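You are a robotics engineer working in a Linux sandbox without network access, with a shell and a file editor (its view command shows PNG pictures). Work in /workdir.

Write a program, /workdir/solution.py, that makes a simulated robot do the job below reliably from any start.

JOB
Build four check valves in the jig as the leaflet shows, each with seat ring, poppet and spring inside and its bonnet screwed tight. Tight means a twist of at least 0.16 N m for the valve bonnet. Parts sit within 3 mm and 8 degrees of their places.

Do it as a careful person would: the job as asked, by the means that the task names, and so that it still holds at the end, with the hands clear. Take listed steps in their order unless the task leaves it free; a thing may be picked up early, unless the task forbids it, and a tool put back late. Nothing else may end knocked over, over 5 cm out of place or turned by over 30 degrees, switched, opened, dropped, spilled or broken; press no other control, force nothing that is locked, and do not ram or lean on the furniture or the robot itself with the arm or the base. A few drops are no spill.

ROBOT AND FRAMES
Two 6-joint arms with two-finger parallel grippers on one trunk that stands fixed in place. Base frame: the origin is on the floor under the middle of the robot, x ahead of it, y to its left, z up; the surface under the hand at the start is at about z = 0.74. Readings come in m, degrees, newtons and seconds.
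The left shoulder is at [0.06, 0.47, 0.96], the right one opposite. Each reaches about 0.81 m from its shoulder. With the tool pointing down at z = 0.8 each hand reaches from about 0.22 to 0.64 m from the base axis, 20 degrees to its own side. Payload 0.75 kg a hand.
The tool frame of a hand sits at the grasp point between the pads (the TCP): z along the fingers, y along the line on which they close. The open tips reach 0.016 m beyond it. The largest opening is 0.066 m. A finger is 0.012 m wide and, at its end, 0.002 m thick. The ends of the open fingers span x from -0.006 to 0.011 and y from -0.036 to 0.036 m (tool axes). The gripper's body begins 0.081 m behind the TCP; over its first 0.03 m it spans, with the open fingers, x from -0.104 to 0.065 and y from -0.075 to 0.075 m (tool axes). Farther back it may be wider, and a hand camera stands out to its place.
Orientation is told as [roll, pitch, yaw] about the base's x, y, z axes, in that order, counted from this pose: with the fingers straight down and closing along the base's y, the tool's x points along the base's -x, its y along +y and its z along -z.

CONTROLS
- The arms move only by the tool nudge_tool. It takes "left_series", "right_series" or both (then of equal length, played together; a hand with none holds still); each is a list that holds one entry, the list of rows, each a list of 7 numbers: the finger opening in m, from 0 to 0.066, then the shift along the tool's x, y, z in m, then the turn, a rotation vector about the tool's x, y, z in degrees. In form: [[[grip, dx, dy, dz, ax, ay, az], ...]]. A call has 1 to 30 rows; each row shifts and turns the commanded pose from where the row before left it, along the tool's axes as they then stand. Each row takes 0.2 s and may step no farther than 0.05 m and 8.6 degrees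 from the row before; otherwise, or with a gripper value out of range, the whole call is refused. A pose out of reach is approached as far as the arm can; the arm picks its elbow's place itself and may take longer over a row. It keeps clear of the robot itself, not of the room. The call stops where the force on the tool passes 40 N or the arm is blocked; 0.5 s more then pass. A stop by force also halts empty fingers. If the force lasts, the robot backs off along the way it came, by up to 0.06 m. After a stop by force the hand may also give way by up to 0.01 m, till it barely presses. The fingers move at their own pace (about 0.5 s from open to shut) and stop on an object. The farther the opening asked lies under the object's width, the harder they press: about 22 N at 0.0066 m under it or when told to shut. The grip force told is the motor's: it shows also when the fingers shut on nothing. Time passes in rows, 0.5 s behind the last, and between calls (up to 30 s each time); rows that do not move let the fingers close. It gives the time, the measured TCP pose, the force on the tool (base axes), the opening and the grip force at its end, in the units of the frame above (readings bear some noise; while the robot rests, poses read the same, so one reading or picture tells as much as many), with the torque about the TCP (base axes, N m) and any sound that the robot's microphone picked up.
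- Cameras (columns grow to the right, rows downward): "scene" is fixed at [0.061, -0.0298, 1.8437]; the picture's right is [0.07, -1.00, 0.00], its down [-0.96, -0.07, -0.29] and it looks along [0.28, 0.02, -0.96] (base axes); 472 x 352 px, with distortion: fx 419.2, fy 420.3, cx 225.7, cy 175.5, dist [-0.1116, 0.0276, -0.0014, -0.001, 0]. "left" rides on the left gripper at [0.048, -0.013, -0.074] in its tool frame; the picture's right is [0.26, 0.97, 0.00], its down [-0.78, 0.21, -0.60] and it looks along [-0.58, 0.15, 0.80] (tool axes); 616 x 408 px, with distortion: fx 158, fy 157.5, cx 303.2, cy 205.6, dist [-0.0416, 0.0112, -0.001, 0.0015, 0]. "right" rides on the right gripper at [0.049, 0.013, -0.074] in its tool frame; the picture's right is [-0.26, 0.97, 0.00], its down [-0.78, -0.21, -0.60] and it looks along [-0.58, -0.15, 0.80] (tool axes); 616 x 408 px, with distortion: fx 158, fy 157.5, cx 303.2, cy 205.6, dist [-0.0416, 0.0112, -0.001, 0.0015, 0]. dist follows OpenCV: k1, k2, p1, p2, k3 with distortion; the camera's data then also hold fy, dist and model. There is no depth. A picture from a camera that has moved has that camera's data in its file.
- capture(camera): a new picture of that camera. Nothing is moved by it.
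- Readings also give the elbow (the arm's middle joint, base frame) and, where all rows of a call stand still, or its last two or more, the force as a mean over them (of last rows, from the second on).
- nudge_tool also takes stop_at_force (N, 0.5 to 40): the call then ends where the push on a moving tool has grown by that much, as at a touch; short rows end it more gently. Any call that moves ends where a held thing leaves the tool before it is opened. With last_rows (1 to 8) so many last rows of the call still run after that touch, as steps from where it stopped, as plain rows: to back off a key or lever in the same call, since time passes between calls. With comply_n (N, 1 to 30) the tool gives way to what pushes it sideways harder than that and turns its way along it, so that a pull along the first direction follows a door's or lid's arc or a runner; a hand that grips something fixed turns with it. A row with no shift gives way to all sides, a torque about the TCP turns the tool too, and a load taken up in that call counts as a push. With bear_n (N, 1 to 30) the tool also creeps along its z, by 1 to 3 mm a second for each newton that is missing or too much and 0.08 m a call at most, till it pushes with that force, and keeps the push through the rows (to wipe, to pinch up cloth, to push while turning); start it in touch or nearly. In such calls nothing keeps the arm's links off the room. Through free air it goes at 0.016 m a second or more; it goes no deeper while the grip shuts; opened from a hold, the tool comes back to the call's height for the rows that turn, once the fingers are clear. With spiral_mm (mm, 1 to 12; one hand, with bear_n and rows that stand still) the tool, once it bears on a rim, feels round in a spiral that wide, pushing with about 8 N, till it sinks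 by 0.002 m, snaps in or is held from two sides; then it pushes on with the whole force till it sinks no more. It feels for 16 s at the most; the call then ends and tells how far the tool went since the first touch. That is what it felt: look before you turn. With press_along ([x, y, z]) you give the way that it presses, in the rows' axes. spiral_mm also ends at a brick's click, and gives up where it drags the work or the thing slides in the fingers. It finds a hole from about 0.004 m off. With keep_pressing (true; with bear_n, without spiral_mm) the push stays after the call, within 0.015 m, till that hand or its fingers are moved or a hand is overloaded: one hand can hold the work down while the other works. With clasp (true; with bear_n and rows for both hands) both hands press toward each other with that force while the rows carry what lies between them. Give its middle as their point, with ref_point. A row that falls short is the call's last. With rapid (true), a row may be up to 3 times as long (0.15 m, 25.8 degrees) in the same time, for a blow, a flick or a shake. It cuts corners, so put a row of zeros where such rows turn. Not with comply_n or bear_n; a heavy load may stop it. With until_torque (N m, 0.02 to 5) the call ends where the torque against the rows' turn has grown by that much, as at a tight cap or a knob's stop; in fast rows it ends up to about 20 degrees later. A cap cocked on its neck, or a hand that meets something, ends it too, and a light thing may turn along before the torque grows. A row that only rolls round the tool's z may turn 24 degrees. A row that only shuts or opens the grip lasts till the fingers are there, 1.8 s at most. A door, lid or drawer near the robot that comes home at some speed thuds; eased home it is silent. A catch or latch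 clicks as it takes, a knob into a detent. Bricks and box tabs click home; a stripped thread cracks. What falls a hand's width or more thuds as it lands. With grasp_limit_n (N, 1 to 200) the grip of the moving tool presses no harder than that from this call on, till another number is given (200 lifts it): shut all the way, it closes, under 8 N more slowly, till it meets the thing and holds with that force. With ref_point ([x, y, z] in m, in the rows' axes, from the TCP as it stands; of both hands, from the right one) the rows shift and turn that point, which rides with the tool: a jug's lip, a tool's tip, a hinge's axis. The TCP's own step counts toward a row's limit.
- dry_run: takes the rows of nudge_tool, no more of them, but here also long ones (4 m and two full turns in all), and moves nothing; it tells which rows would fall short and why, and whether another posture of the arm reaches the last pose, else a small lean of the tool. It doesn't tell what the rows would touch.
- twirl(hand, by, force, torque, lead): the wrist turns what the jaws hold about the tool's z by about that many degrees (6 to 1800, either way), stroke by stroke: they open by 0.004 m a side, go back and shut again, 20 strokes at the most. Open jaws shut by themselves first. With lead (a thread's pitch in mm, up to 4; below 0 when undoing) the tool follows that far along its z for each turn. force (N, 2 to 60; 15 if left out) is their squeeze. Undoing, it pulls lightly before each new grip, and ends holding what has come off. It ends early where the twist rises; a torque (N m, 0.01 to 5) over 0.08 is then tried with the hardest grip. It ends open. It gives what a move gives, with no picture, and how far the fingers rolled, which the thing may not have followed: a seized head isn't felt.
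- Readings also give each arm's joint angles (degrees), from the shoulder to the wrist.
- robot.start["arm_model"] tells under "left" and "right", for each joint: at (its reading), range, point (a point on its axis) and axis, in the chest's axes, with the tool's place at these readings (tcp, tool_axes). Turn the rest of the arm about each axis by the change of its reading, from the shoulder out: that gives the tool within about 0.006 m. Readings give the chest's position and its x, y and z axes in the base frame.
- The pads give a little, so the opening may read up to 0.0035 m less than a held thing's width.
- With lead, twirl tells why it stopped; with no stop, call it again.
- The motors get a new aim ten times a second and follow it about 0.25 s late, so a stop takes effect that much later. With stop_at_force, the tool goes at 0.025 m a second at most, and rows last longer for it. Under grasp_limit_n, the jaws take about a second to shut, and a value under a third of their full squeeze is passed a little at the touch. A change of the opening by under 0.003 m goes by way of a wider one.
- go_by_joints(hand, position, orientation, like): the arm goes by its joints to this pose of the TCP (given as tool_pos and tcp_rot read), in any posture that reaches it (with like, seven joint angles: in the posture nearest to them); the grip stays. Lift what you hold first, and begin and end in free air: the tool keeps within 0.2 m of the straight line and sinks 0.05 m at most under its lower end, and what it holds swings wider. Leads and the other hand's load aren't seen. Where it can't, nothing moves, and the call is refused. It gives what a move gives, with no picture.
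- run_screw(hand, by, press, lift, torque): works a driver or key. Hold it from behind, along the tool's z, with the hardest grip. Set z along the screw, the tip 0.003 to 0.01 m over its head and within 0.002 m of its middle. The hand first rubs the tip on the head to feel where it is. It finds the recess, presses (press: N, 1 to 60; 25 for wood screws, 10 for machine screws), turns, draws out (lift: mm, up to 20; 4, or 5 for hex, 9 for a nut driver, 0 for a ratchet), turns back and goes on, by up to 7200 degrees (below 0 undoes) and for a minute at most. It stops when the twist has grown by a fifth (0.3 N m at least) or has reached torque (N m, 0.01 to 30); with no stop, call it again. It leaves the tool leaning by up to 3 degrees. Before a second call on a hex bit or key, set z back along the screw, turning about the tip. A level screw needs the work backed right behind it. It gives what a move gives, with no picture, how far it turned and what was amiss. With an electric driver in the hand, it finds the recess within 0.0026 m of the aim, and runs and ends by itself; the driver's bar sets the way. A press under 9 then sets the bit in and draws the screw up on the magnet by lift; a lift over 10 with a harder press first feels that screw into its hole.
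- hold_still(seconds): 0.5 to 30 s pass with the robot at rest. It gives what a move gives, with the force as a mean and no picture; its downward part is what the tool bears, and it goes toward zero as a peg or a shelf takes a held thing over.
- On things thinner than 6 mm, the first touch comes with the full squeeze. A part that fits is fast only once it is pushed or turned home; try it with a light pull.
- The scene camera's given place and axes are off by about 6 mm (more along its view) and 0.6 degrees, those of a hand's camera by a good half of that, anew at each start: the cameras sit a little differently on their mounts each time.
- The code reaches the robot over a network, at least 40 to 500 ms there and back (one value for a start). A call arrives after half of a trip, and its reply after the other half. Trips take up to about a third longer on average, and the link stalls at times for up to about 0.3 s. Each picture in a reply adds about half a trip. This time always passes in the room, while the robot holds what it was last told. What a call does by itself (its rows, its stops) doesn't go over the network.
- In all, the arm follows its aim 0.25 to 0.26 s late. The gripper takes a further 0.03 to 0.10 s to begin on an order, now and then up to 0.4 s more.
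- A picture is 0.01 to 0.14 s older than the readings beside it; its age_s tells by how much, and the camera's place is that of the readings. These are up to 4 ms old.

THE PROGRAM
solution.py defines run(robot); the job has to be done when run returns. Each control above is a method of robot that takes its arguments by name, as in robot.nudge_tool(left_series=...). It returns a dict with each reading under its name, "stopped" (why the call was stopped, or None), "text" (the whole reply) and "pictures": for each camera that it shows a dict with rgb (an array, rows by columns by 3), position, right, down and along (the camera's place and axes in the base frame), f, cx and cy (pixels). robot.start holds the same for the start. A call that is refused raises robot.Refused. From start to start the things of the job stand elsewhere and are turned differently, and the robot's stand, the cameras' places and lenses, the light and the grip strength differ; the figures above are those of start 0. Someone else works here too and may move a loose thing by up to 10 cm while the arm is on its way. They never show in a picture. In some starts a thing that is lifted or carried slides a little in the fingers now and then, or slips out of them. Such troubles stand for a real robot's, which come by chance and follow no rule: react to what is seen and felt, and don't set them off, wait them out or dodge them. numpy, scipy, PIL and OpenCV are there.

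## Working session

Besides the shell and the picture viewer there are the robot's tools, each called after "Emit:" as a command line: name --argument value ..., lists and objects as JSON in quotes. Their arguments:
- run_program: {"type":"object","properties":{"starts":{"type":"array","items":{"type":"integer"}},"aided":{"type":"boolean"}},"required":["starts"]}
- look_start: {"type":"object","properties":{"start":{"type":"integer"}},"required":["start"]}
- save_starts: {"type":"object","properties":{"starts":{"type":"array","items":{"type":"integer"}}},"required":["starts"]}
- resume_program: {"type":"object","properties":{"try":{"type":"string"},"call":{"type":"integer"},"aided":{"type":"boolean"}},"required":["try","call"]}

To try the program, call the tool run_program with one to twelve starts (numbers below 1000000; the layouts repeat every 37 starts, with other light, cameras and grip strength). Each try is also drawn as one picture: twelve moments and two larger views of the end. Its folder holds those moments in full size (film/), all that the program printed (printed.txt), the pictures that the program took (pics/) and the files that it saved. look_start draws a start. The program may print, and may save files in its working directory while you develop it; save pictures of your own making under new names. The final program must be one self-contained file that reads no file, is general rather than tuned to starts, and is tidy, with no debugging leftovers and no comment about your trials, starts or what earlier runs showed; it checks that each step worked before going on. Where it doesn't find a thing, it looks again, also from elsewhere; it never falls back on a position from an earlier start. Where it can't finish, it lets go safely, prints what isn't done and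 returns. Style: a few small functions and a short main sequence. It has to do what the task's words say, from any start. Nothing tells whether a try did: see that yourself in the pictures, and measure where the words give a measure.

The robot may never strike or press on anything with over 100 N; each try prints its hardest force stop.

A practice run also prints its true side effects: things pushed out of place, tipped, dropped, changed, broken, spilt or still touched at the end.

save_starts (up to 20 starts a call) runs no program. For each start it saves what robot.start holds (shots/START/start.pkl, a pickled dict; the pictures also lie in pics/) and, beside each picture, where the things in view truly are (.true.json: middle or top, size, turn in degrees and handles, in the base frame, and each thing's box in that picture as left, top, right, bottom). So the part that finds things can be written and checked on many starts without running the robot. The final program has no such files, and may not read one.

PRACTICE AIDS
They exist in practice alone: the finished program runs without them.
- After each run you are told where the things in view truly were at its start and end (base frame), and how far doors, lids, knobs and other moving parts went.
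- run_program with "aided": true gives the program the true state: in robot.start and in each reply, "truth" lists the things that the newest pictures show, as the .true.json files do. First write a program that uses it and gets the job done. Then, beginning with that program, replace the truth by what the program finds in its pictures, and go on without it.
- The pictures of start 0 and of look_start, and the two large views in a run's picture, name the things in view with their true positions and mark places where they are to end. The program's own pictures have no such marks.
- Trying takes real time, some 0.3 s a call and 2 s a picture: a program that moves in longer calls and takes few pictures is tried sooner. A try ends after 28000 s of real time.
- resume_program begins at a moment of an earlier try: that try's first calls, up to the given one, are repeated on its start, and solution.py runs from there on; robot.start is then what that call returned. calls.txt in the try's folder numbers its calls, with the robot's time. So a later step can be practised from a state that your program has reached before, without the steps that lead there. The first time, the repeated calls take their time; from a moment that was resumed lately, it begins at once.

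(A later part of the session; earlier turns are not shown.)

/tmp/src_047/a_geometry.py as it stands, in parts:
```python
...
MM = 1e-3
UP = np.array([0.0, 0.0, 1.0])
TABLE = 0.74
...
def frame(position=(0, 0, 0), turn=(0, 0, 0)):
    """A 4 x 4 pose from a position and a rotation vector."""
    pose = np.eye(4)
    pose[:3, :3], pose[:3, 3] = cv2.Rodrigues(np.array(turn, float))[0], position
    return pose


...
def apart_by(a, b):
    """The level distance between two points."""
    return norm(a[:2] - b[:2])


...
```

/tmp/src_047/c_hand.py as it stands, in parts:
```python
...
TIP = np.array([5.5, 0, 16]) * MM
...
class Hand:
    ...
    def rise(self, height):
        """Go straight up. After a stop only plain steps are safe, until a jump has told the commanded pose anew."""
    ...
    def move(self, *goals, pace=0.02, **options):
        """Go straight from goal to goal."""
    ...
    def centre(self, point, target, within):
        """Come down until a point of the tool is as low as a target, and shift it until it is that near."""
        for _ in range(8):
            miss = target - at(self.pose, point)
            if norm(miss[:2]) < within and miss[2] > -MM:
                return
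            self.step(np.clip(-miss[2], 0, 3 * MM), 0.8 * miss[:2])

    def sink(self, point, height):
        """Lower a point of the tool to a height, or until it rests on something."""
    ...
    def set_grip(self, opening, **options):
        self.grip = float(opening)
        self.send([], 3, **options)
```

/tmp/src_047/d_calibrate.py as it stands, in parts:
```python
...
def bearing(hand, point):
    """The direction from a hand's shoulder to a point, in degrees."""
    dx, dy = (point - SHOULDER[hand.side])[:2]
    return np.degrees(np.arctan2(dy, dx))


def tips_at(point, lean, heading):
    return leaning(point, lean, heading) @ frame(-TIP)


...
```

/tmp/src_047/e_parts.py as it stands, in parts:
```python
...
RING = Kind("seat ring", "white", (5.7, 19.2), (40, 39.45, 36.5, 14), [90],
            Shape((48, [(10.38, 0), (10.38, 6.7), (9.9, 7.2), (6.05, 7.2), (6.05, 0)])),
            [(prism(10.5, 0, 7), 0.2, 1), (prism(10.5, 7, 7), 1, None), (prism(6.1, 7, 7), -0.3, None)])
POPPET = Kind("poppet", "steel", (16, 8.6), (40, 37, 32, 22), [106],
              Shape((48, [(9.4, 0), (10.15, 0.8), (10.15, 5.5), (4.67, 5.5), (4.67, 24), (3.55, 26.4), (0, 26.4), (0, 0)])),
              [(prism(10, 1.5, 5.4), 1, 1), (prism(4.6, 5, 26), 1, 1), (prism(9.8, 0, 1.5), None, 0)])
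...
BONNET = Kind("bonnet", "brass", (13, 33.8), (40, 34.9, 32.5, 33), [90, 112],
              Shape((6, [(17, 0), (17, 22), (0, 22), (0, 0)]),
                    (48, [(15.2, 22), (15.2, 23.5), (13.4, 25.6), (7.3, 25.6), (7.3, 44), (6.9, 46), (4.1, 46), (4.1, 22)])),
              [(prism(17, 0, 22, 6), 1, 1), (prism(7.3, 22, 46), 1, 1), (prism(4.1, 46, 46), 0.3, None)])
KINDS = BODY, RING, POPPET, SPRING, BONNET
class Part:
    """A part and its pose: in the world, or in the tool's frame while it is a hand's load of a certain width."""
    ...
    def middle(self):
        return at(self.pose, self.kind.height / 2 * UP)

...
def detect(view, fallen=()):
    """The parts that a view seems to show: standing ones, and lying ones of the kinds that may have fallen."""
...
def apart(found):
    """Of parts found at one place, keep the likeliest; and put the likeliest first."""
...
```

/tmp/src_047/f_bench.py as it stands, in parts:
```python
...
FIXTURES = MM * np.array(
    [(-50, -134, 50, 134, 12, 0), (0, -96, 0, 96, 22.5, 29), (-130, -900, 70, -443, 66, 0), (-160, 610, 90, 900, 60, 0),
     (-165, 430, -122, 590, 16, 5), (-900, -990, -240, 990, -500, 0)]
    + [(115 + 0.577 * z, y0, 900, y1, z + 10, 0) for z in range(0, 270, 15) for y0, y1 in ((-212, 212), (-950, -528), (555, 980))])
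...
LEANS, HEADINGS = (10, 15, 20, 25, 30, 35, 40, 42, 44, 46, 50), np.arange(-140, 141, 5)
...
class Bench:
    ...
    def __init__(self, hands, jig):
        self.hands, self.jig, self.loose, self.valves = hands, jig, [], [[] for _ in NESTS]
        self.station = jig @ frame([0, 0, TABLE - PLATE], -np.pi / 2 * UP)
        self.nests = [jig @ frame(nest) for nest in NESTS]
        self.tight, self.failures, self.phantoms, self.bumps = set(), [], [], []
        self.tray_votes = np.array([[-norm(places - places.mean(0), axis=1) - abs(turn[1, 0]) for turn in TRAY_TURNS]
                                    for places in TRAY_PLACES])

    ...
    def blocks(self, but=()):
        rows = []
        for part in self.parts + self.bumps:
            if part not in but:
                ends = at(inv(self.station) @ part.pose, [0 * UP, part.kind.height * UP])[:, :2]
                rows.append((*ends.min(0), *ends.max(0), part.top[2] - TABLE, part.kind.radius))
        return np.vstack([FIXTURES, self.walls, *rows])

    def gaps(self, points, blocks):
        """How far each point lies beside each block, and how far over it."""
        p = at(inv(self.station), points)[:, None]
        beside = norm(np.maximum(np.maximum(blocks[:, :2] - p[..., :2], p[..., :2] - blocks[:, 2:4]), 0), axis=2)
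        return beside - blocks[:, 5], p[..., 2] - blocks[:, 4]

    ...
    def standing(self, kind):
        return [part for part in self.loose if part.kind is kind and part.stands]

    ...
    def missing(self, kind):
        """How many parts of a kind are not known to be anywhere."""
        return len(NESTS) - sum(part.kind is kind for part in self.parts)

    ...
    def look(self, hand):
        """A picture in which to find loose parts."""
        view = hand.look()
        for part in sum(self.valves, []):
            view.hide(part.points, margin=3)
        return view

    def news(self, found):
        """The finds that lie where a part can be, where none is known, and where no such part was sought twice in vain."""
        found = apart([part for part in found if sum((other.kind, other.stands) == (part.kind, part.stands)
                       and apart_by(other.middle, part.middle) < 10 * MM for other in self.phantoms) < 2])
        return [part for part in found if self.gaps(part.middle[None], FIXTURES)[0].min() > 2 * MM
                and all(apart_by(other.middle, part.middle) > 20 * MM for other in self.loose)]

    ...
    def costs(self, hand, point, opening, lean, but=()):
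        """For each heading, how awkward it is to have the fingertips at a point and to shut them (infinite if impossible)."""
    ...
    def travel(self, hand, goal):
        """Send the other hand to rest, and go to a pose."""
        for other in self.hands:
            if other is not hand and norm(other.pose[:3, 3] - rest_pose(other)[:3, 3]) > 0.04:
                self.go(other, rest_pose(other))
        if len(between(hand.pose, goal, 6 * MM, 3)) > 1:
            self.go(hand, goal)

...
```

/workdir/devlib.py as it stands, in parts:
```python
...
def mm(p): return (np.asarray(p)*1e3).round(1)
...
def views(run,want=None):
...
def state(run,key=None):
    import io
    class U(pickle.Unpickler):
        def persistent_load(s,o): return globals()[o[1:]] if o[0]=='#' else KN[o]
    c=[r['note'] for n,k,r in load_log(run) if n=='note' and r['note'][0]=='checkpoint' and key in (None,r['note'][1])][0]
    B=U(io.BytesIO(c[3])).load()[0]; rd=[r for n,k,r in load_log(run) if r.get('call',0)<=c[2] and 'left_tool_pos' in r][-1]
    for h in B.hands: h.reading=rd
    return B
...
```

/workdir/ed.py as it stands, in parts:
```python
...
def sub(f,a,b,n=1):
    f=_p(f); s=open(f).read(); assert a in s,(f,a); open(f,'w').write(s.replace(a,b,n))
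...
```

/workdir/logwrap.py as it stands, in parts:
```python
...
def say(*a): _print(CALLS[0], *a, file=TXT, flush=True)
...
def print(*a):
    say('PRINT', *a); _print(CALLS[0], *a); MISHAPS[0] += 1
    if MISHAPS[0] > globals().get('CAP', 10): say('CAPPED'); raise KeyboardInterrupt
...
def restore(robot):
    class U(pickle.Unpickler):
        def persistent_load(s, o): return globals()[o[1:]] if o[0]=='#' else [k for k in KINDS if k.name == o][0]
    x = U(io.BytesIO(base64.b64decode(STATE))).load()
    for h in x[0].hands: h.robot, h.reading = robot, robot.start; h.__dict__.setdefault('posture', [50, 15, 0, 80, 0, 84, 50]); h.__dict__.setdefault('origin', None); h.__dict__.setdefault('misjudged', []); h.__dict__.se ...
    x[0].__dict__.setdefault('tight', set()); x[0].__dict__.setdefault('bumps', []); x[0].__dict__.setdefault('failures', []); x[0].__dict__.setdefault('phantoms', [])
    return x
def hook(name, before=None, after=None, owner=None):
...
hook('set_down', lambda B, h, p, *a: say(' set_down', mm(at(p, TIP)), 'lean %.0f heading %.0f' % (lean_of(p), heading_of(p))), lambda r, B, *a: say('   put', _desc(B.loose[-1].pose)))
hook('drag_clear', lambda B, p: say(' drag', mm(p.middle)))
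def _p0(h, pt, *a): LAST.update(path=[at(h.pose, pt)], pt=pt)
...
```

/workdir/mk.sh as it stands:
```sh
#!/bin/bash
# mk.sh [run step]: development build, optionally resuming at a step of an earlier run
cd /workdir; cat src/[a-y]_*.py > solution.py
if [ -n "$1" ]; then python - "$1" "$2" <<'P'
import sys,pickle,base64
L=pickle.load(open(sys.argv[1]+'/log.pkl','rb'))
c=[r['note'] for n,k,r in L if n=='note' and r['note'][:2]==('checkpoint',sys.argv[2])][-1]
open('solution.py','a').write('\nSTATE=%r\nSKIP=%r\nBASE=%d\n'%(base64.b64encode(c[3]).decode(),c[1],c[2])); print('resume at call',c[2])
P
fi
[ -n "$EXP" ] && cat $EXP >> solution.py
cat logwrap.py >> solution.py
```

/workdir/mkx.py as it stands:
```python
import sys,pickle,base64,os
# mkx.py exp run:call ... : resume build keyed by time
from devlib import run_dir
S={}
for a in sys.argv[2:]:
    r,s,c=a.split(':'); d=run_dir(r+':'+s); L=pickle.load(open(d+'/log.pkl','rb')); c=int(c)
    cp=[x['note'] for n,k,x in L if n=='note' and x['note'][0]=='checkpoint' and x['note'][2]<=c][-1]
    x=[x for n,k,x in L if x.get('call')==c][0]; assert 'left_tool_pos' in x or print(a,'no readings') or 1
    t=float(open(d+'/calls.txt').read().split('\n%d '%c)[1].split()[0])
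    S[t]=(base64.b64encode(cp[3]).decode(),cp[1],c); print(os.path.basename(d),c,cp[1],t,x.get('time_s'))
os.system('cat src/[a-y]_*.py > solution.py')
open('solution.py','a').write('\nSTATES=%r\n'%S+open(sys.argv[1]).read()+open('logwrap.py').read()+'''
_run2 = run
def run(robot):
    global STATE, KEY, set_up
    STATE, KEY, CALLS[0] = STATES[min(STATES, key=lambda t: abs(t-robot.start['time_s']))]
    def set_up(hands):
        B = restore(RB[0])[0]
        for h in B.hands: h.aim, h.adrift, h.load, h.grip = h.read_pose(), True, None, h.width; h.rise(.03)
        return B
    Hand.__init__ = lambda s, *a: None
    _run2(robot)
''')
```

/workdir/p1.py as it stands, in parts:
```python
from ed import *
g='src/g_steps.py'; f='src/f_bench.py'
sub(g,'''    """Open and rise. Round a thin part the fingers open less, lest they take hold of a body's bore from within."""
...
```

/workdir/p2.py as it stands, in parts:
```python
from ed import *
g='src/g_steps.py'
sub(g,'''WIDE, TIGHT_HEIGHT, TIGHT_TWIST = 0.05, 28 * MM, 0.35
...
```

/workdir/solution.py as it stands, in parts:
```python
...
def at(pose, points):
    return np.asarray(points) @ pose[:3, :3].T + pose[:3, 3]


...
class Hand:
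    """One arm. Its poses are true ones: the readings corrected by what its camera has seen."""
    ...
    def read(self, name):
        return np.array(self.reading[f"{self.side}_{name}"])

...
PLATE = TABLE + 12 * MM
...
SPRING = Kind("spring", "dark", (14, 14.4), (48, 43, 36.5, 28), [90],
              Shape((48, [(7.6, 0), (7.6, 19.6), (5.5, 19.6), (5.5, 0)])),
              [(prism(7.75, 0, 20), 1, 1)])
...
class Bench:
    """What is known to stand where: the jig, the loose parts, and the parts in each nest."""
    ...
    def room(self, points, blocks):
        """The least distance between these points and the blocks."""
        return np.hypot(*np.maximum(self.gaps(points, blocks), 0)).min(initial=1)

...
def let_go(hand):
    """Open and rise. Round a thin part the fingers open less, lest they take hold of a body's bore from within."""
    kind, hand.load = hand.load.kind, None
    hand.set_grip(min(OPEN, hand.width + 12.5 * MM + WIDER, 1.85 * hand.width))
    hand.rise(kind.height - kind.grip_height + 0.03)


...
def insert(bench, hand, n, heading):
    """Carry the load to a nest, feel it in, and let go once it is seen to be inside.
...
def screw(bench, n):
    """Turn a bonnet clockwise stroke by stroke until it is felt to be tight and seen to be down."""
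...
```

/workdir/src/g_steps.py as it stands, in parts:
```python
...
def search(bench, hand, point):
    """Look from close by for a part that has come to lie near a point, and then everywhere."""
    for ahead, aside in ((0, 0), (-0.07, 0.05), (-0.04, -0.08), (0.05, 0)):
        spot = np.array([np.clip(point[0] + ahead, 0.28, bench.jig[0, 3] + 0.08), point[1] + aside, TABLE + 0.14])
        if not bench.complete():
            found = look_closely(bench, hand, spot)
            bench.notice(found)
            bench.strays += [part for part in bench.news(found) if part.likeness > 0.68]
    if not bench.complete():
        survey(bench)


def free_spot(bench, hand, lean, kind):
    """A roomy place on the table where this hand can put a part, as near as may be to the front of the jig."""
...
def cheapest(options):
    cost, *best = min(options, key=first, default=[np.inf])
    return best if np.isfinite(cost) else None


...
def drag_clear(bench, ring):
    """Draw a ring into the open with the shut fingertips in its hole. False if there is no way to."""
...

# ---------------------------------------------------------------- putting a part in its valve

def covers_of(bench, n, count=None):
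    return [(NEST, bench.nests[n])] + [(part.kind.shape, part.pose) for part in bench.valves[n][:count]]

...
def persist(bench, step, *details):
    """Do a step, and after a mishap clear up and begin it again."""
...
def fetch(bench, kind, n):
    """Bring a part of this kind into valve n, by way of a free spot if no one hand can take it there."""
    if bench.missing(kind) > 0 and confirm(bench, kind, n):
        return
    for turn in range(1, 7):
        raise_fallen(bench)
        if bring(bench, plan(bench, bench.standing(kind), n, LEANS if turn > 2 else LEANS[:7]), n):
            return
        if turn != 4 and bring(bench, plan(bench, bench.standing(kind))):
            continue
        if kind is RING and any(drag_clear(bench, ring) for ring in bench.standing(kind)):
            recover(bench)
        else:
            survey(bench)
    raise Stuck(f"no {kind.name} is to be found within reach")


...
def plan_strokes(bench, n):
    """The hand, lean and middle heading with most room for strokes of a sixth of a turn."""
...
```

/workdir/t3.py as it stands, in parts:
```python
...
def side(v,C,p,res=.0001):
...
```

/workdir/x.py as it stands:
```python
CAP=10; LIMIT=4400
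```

```bash
cd /workdir && cat > t154.py <<'P'
from devlib import *
import devlib
for run in ('47:52','47:60','47:54','47:56','47:49','47:55'):
    B=state(run,'fit body 1')
    B.valves=[[Part(k,B.nests[n]@frame((k.seat if k is not BONNET else .028)*UP)) for k in KINDS] for n in range(4)]; B.loose=[]
    out=[]
    for n in range(4):
        row=[]
        for h in (16,14,12.5):
            devlib.STROKE_GRIP=h*MM
            try: r=plan_strokes(B,n); row.append('%s%d/%d'%(r[0].side[0],r[1],int(r[2])))
            except Stuck: row.append(None)
        out.append(row)
    print(run,mm(B.jig[:2,3]),out)
B=state('45:46','fit poppet 3')
for v in views('45:46',{640,643,646,649}):
    f=B.news(detect(v,[POPPET])); print(v.call,[(p.kind.name,p.stands,mm(p.middle),round(p.likeness,2), mm(B.gaps(p.middle[None],FIXTURES)[0].min())) for p in f])
    if v.call==640: s=f[0]
B.loose=[p for p in B.loose if p.kind is not POPPET]
print([(p.kind.name,mm(p.middle)) for p in B.loose if apart_by(p.middle,s.middle)<.07], mm(B.jig[:3,3]))
for op in (0.03,0):
  for h in B.hands:
    for lean in (10,20,30,40):
        c=B.costs(h,s.middle,op,lean); print(op,h.side,lean,[(int(a),round(float(b),1)) for a,b in zip(HEADINGS,c) if np.isfinite(b)][::2])
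P
python t154.py
```

```text
47:52 [575.1 -12.4] [['r25/50', 'r25/50', 'r25/50'], [None, None, None], [None, None, None], ['l30/-50', 'l30/-50', 'l30/-50']]
47:60 [576.3 -59.4] [['r15/55', 'r15/55', 'r15/55'], [None, None, None], [None, None, None], ['l35/-45', 'l35/-45', 'l35/-45']]
47:54 [520.5  40. ] [['r20/55', 'r20/55', 'r20/55'], [None, None, None], ['l25/-75', 'l20/-70', 'l15/-65'], ['l10/-55', 'l10/-60', 'l10/-60']]
47:56 [524.8 -63.4] [['r10/55', 'r10/55', 'r10/60'], ['r20/75', 'r15/70', 'r15/70'], [None, None, None], ['l25/-55', 'l25/-55', 'l25/-55']]
47:49 [473.2  98.1] [['r20/55', 'r20/55', 'r20/55'], ['l10/-75', 'l10/-75', 'l10/-75'], ['l10/-70', 'l10/-70', 'l10/-75'], ['l10/-55', 'l10/-55', 'l10/-60']]
47:55 [ 476.8 -105.9] [['r10/55', 'r10/55', 'r10/60'], ['r10/75', 'r10/75', 'r10/75'], ['r10/75', 'r10/75', 'r10/75'], ['l25/-55', 'l25/-55', 'l25/-55']]
640 [('spring', np.True_, array([471.9,  82.9, 751.8]), 0.78, np.float64(3.5))]
643 [('poppet', np.False_, array([292.7,  34.6, 749.6]), 0.56, np.float64(7.1))]
646 [('poppet', np.False_, array([296.7, -64.1, 749.6]), 0.57, np.float64(10.5))]
649 [('spring', np.True_, array([470.7,  82.9, 751.8]), 0.73, np.float64(4.6))]
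[('bonnet', array([448.9, 101.9, 765. ]))] [525.6  40.2 752. ]
0.03 left 10 []
0.03 left 20 []
0.03 left 30 []
0.03 left 40 []
0.03 right 10 []
0.03 right 20 []
0.03 right 30 []
0.03 right 40 []
0 left 10 []
0 left 20 []
0 left 30 []
0 left 40 []
0 right 10 []
0 right 20 []
0 right 30 []
0 right 40 [(55, 22.2), (65, 10.8), (75, 14.1), (85, 26.5)]
```

```bash
cd /workdir && cat > t155.py <<'P'
from devlib import *
B=state('45:46','fit poppet 3')
B.loose=[p for p in B.loose if p.kind is not POPPET]
for z in (14,16):
 for op in (0.028,):
  for h in B.hands:
    for lean in (10,20,30,40):
        c=B.costs(h,np.array([.4715,.083,TABLE+z*MM]),op,lean); print(z,op,h.side,lean,[(int(a),round(float(b),1)) for a,b in zip(HEADINGS,c) if np.isfinite(b)][::2])
P
python t155.py; grep -E "^63[0-9] " runs/045_start46/log.txt | cut -c1-150; grep -E "^(63[4-9]|640) " runs/045_start46/calls.txt | cut -c1-80
```

```text
14 0.028 left 10 [(-55, 26.7), (-45, 13.7), (-35, 13.7), (-25, 24.5)]
14 0.028 left 20 [(-45, 24.8), (-35, 22.6)]
14 0.028 left 30 []
14 0.028 left 40 []
14 0.028 right 10 []
14 0.028 right 20 []
14 0.028 right 30 []
14 0.028 right 40 []
16 0.028 left 10 [(-55, 26.7), (-45, 5.8), (-35, 5.8), (-25, 24.5)]
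16 0.028 left 20 [(-45, 24.8), (-35, 22.6)]
16 0.028 left 30 []
16 0.028 left 40 []
16 0.028 right 10 []
16 0.028 right 20 []
16 0.028 right 30 []
16 0.028 right 40 []
632      sink 0.0,0.0,2.2 0.4,-0.5,1.8 0.4,-0.7,2.0 0.5,-0.6,0.7 fz 5
632    closed in [ 0.2 -0.1  0.4]
633    shut 8.6 [411.1  32.6 755.6]
634    load [ 1.9 -0.1 -0.2] change [-0.7  0.5 -0.2] [-0.3 -0.1  0. ] 0.73 w 8.6 T[ 1.3 -0.8] z[-12.  14.] tilt 0 yaw -112.0
634    gripped 8.6 21.9 [ 1.9 -0.1 -0.2]
634  insert 3 -40
635    ! nudge_tool stopped in row 13 (left hand): the held thing left the tool; the commanded pose is now the measured one []
635 PRINT trying again: stopped in row 13 (left hand): the held thing left the tool; the commanded pose is now the measured one
634 1074.0 s capture
635 1077.6 s nudge_tool
636 1079.4 s nudge_tool
637 1080.3 s go_by_joints
638 1082.2 s nudge_tool
639 1083.8 s nudge_tool
640 1084.0 s capture
```

```bash
cd /workdir && cat > p3.py <<'P'
from ed import *
g='src/g_steps.py'; f='src/f_bench.py'
sub(f,"self.tight, self.failures, self.phantoms, self.bumps = set(), [], [], []","self.tight, self.failures, self.phantoms, self.bumps, self.strays = set(), [], [], [], []")
sub(g,'''            bench.strays += [part for part in bench.news(found) if part.likeness > 0.68]
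''','''            bench.strays += [part for part in bench.news(found)
                             if part.likeness > 0.66 and bench.gaps(part.middle[None], bench.blocks())[0].min() < 15 * MM]
''')
sub(g,'''

# ---------------------------------------------------------------- putting a part in its valve
''','''

def dislodge(bench, stray):
    """Pinch a thing that leans on something and so cannot be made out, and let it down on open table. False if there is no way to."""
    bench.strays = [other for other in bench.strays if apart_by(other.middle, stray.middle) > 15 * MM]
    points, opening = [np.r_[stray.middle[:2], TABLE + height * MM] for height in (8, 12, 16)], 28 * MM
    way = cheapest((cost + lean / 10 + point[2] / MM, hand, point, lean, heading)
                   for hand, point, lean in itertools.product(bench.hands, points, LEANS)
                   for cost, heading in zip(bench.costs(hand, point, opening, lean) + bench.costs(hand, point, 0, lean), HEADINGS))
    if way:
        hand, point, lean, heading = way
        hand.grip, spot = opening, free_spot(bench, hand, lean, BONNET)
        bench.travel(hand, tips_at(point + 0.045 * UP, lean, heading))
        seen = [part for part in apart(detect(bench.look(hand))) if apart_by(part.middle, point) < 15 * MM]
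        point[:2] = (seen + [stray])[0].middle[:2]
        hand.move(tips_at(point + 0.015 * UP, lean, heading))
        hand.centre(TIP, point + 3 * MM * UP, MM)
        hand.sink(TIP, point[2])
        hand.set_grip(0)
        hand.rise(0.06)
        bench.travel(hand, tips_at(np.r_[spot[:2], point[2] + 7 * MM], lean, bearing(hand, spot)))
        hand.set_grip(0.05)
        hand.rise(0.05)
    return bool(way)


# ---------------------------------------------------------------- putting a part in its valve
''')
sub(g,'''        if kind is RING and any(drag_clear(bench, ring) for ring in bench.standing(kind)):
''','''        if (kind is RING and any(drag_clear(bench, ring) for ring in bench.standing(kind))
                or bench.missing(kind) > 0 and any(dislodge(bench, stray) for stray in bench.news(bench.strays))):
''')
sub('logwrap.py',"x[0].__dict__.setdefault('phantoms', [])","x[0].__dict__.setdefault('phantoms', []); x[0].__dict__.setdefault('strays', [])")
sub('logwrap.py',"hook('drag_clear',","hook('dislodge', lambda B, p: say(' DISLODGE', p.kind.name, mm(p.middle), p.likeness), lambda r, *a: say('  dislodged', r))\nhook('drag_clear',")
P
python p3.py; cat > xe.py <<'P'
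CAP=4; LIMIT=700
def build(bench):
    bench.loose=[p for p in bench.loose if p.kind is not POPPET]
    bench.failures.append((bench.hands[0], np.zeros(3), 0))
    sv=globals()['survey']; globals()['survey']=lambda B: None
    search(bench, bench.hands[0], np.array([.4484,.069,.8]))
    persist(bench,fit,POPPET,3)
def park(b): pass
P
python mkx.py xe.py 45:46:637; python - <<'P'
from devlib import *
B=state('45:46','fit poppet 3'); B.loose=[p for p in B.loose if p.kind is not POPPET]
pt=np.array([.4715,.083,TABLE+16*MM]); h=B.hands[0]
c=B.costs(h,pt,.028,10)+B.costs(h,pt,0,10); print([(int(a),round(float(b),1)) for a,b in zip(HEADINGS,c) if np.isfinite(b)])
P
```

```text
045_start46 637 fit poppet 3 1080.3 1080.3
[]
```

```bash
cd /workdir && cat > p4.py <<'P'
from ed import *
g='src/g_steps.py'
sub(g,'''                   for hand, point, lean in itertools.product(bench.hands, points, LEANS)
                   for cost, heading in zip(bench.costs(hand, point, opening, lean) + bench.costs(hand, point, 0, lean), HEADINGS))
''','''                   for hand, point, lean in itertools.product(bench.hands, points, LEANS) if bench.room(point[None], bench.blocks()) > 3 * MM
                   for cost, heading in zip(bench.costs(hand, point, opening, lean), HEADINGS))
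''')
P
python p4.py; python mkx.py xe.py 45:46:637; python -c "import ast;ast.parse(open('solution.py').read())"
```

```text
045_start46 637 fit poppet 3 1080.3 1080.3
```

Emit:
resume_program --try "045_start46" --call 637

```text
start 46: the program ran to its end; ended at 1080 s after 0 calls; force stops 0; side effects: none; picture: runs/048_start46/film.png
truly, at the start (base frame, m): valve body middle [0.351, 0.424, 0.76], turned -104.0 degrees; valve body middle [0.387, -0.016, 0.76], turned -120.0 degrees; valve body middle [0.338, 0.148, 0.76], turned -106.0 degrees; valve body middle [0.613, -0.017, 0.76], turned 2.0 degrees; seat ring middle [0.382, 0.089, 0.744], turned 91.0 degrees; seat ring middle [0.317, -0.075, 0.744], turned -55.0 degrees; seat ring middle [0.474, -0.37, 0.744], turned 44.0 degrees; seat ring middle [0.425, -0.076, 0.744], turned 151.0 degrees; poppet middle [0.333, 0.023, 0.753], turned 178.0 degrees; poppet middle [0.302, -0.207, 0.753], turned -58.0 degrees; poppet middle [0.41, -0.216, 0.757], turned -118.0 degrees; poppet middle [0.375, -0.079, 0.753], turned -177.0 degrees; valve spring middle [0.583, -0.33, 0.75], turned 156.0 degrees; valve spring middle [0.333, -0.021, 0.75], turned -34.0 degrees; valve spring middle [0.545, -0.169, 0.754], turned 96.0 degrees; valve spring middle [0.462, -0.229, 0.754], turned 88.0 degrees
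truly, at the end (base frame, m): valve body middle [0.525, 0.072, 0.772], turned -151.0 degrees; valve body middle [0.524, -0.057, 0.772], turned -150.0 degrees; valve body middle [0.525, 0.008, 0.772], turned -90.0 degrees; valve body middle [0.524, 0.136, 0.772], turned 30.0 degrees; seat ring middle [0.525, 0.007, 0.77], turned 83.0 degrees; seat ring middle [0.523, -0.057, 0.77], turned -54.0 degrees; seat ring middle [0.525, 0.136, 0.77], turned 149.0 degrees; seat ring middle [0.525, 0.071, 0.77], turned 179.0 degrees; poppet middle [0.525, 0.008, 0.787], turned 177.0 degrees; poppet middle [0.523, -0.056, 0.787], turned -50.0 degrees; poppet middle [0.467, 0.077, 0.752], turned -24.0 degrees; poppet middle [0.525, 0.072, 0.787], turned -168.0 degrees; valve spring middle [0.583, -0.33, 0.75], turned 156.0 degrees; valve spring middle [0.333, -0.021, 0.75], turned -34.0 degrees; valve spring middle [0.545, -0.169, 0.754], turned 96.0 degrees; valve spring middle [0.462, -0.229, 0.754], turned 88.0 degrees
```

```bash
cd /workdir && cat runs/048_start46/log.txt | head
```

```text
637 TIME LIMIT
637 END real 0 s
```

Emit:
resume_program --try "045_start46" --call 637

```text
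start 46: the program ran to its end; ended at 1318 s after 144 calls; force stops 0; side effects: none; picture: runs/049_start46/film.png
truly, at the start (base frame, m): valve body middle [0.351, 0.424, 0.76], turned -104.0 degrees; valve body middle [0.387, -0.016, 0.76], turned -120.0 degrees; valve body middle [0.338, 0.148, 0.76], turned -106.0 degrees; valve body middle [0.613, -0.017, 0.76], turned 2.0 degrees; seat ring middle [0.382, 0.089, 0.744], turned 91.0 degrees; seat ring middle [0.317, -0.075, 0.744], turned -55.0 degrees; seat ring middle [0.474, -0.37, 0.744], turned 44.0 degrees; seat ring middle [0.425, -0.076, 0.744], turned 151.0 degrees; poppet middle [0.333, 0.023, 0.753], turned 178.0 degrees; poppet middle [0.302, -0.207, 0.753], turned -58.0 degrees; poppet middle [0.41, -0.216, 0.757], turned -118.0 degrees; poppet middle [0.375, -0.079, 0.753], turned -177.0 degrees; valve spring middle [0.583, -0.33, 0.75], turned 156.0 degrees; valve spring middle [0.333, -0.021, 0.75], turned -34.0 degrees; valve spring middle [0.545, -0.169, 0.754], turned 96.0 degrees; valve spring middle [0.462, -0.229, 0.754], turned 88.0 degrees
truly, at the end (base frame, m): valve body middle [0.525, 0.072, 0.772], turned -151.0 degrees; valve body middle [0.524, -0.057, 0.772], turned -150.0 degrees; valve body middle [0.525, 0.008, 0.772], turned -90.0 degrees; valve body middle [0.525, 0.136, 0.772], turned 30.0 degrees; poppet middle [0.525, 0.008, 0.787], turned 177.0 degrees; poppet middle [0.524, 0.137, 0.787], turned -55.0 degrees; poppet middle [0.525, 0.072, 0.787], turned -168.0 degrees; valve spring middle [0.583, -0.33, 0.75], turned 156.0 degrees; valve spring middle [0.333, -0.021, 0.75], turned -34.0 degrees; valve spring middle [0.461, -0.23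, 0.754], turned 88.0 degrees; valve bonnet middle [0.378, 0.242, 0.767], turned -138.0 degrees; valve bonnet middle [0.448, 0.106, 0.763], turned 162.0 degrees; valve bonnet middle [0.461, 0.32, 0.767], turned 166.0 degrees; valve bonnet middle [0.456, 0.247, 0.767], turned 149.0 degrees; black kit tray middle [0.474, 0.295, 0.746], turned -90.0 degrees; valve leaflet middle [0.746, 0.04, 0.873], turned -91.0 degrees
```

```bash
cd /workdir && grep -E "DISL|disl|PRINT|pick|put|CONFIRM|searched|shut|END" runs/049_start46/log.txt | cut -c1-140; cat > t156.py <<'P'
from devlib import *
import devlib
B=state('47:56','fit bonnet 3')
B.valves[3]=B.valves[3][:4]+[Part(BONNET,B.nests[3]@frame(.0325*UP))]
H=[]
for name in('move','rise','send'): setattr(Hand,name,lambda s,*a,**k:None)
Hand.settle=lambda s,g,*a,**k:H.append(round(float(at(g,TIP)[2]-PLATE)*1e3,1))
Hand.set_grip=lambda s,o:s.reading.update({s.side+'_gripper_width':o or .0336})
Bench.travel=lambda *a:None; devlib.look_at_jig=lambda *a:None; devlib.review=lambda *a:None
try: screw(B,3)
except Mishap as m: print(m)
print(H)
h=B.hands[0]; h.reading['left_gripper_width']=.0137; h.load=Part(SPRING,np.eye(4)); G=[]
def sg(s,o): G.append(o); s.grip=o; s.reading['left_gripper_width']=min(o,.0179)
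Hand.set_grip=sg; let_go(h); print(G)
devlib.sight_target=lambda *a,**k:B.nests[3]; devlib.feel_in=lambda *a:np.array([-1.3,-1.4,28.5])*MM
Hand.rise=lambda s,z:print('rise',z); Hand.centre=lambda s,p,t,w:print('centre',mm(t-at(s.pose,p)))
h.load=Part(SPRING,np.eye(4)); insert(B,h,3,-40)
P
python t156.py; echo 'CAP=10; LIMIT=4300' > x.py; EXP=x.py ./mk.sh; python -c "import ast;ast.parse(open('solution.py').read())"; cp -r src /tmp/src_050
```

```text
655 searched [0, 0, 1, 0, 0] [('spr', 334, -20, 0.92, np.True_), ('bon', 453, 250, 1, np.True_)]
664    CONFIRM poppet 3 False 0.32 
664  DISLODGE spring [472.9  83.  751.8] 0.7689192295074463
679   dislodged True
683 searched [0, 0, 0, 0, 0] [('bon', 453, 250, 1, np.True_), ('pop', 408, 48, 0.87, np.False_)]
683  pick poppet right (45, 75) [413.2  59.4 753.3] yaw 65.0 tilt 106.0 0.87
708    shut 8.8 [407.1  48.9 745.1]
723    put [ 405.  -257.6  742. ] yaw -167.2 tilt 0.0
723  pick poppet right (10, 40) [ 405.  -257.6  742. ] yaw -167.2 tilt 0.0 1.00
736    shut 8.8 [ 408.3 -252.3  758.5]
750    put [410.3  33.  742. ] yaw 9.9 tilt 0.0
750  pick poppet left (10, -45) [410.3  33.  742. ] yaw 9.9 tilt 0.0 1.00
764    shut 8.8 [409.6  33.1 755.1]
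781    CONFIRM poppet 3 [ 0.7 -0.  21.8] yaw -0.0 tilt 0.0 0.66 
781 END real 291 s
the bonnet is not yet tight
[44.0, 44.0, 44.0, 44.0, 44.0, 44.0, 43.7, 43.5, 43.5, 43.3, 43.0, 42.7, 42.5, 42.3, 42.0, 42.0, 41.7, 41.5, 41.3, 41.0, 40.7, 40.5, 40.5, 40.5, 40.5, 40.5, 40.5, 40.5, 40.5, 40.5, 40.5, 40.5, 40.5, 40.5, 40.5]
[0.025345000000000003, 0.016300000000000002]
rise 0.007999999999999997
centre [1.3 1.4 6. ]
rise 0.0356
```

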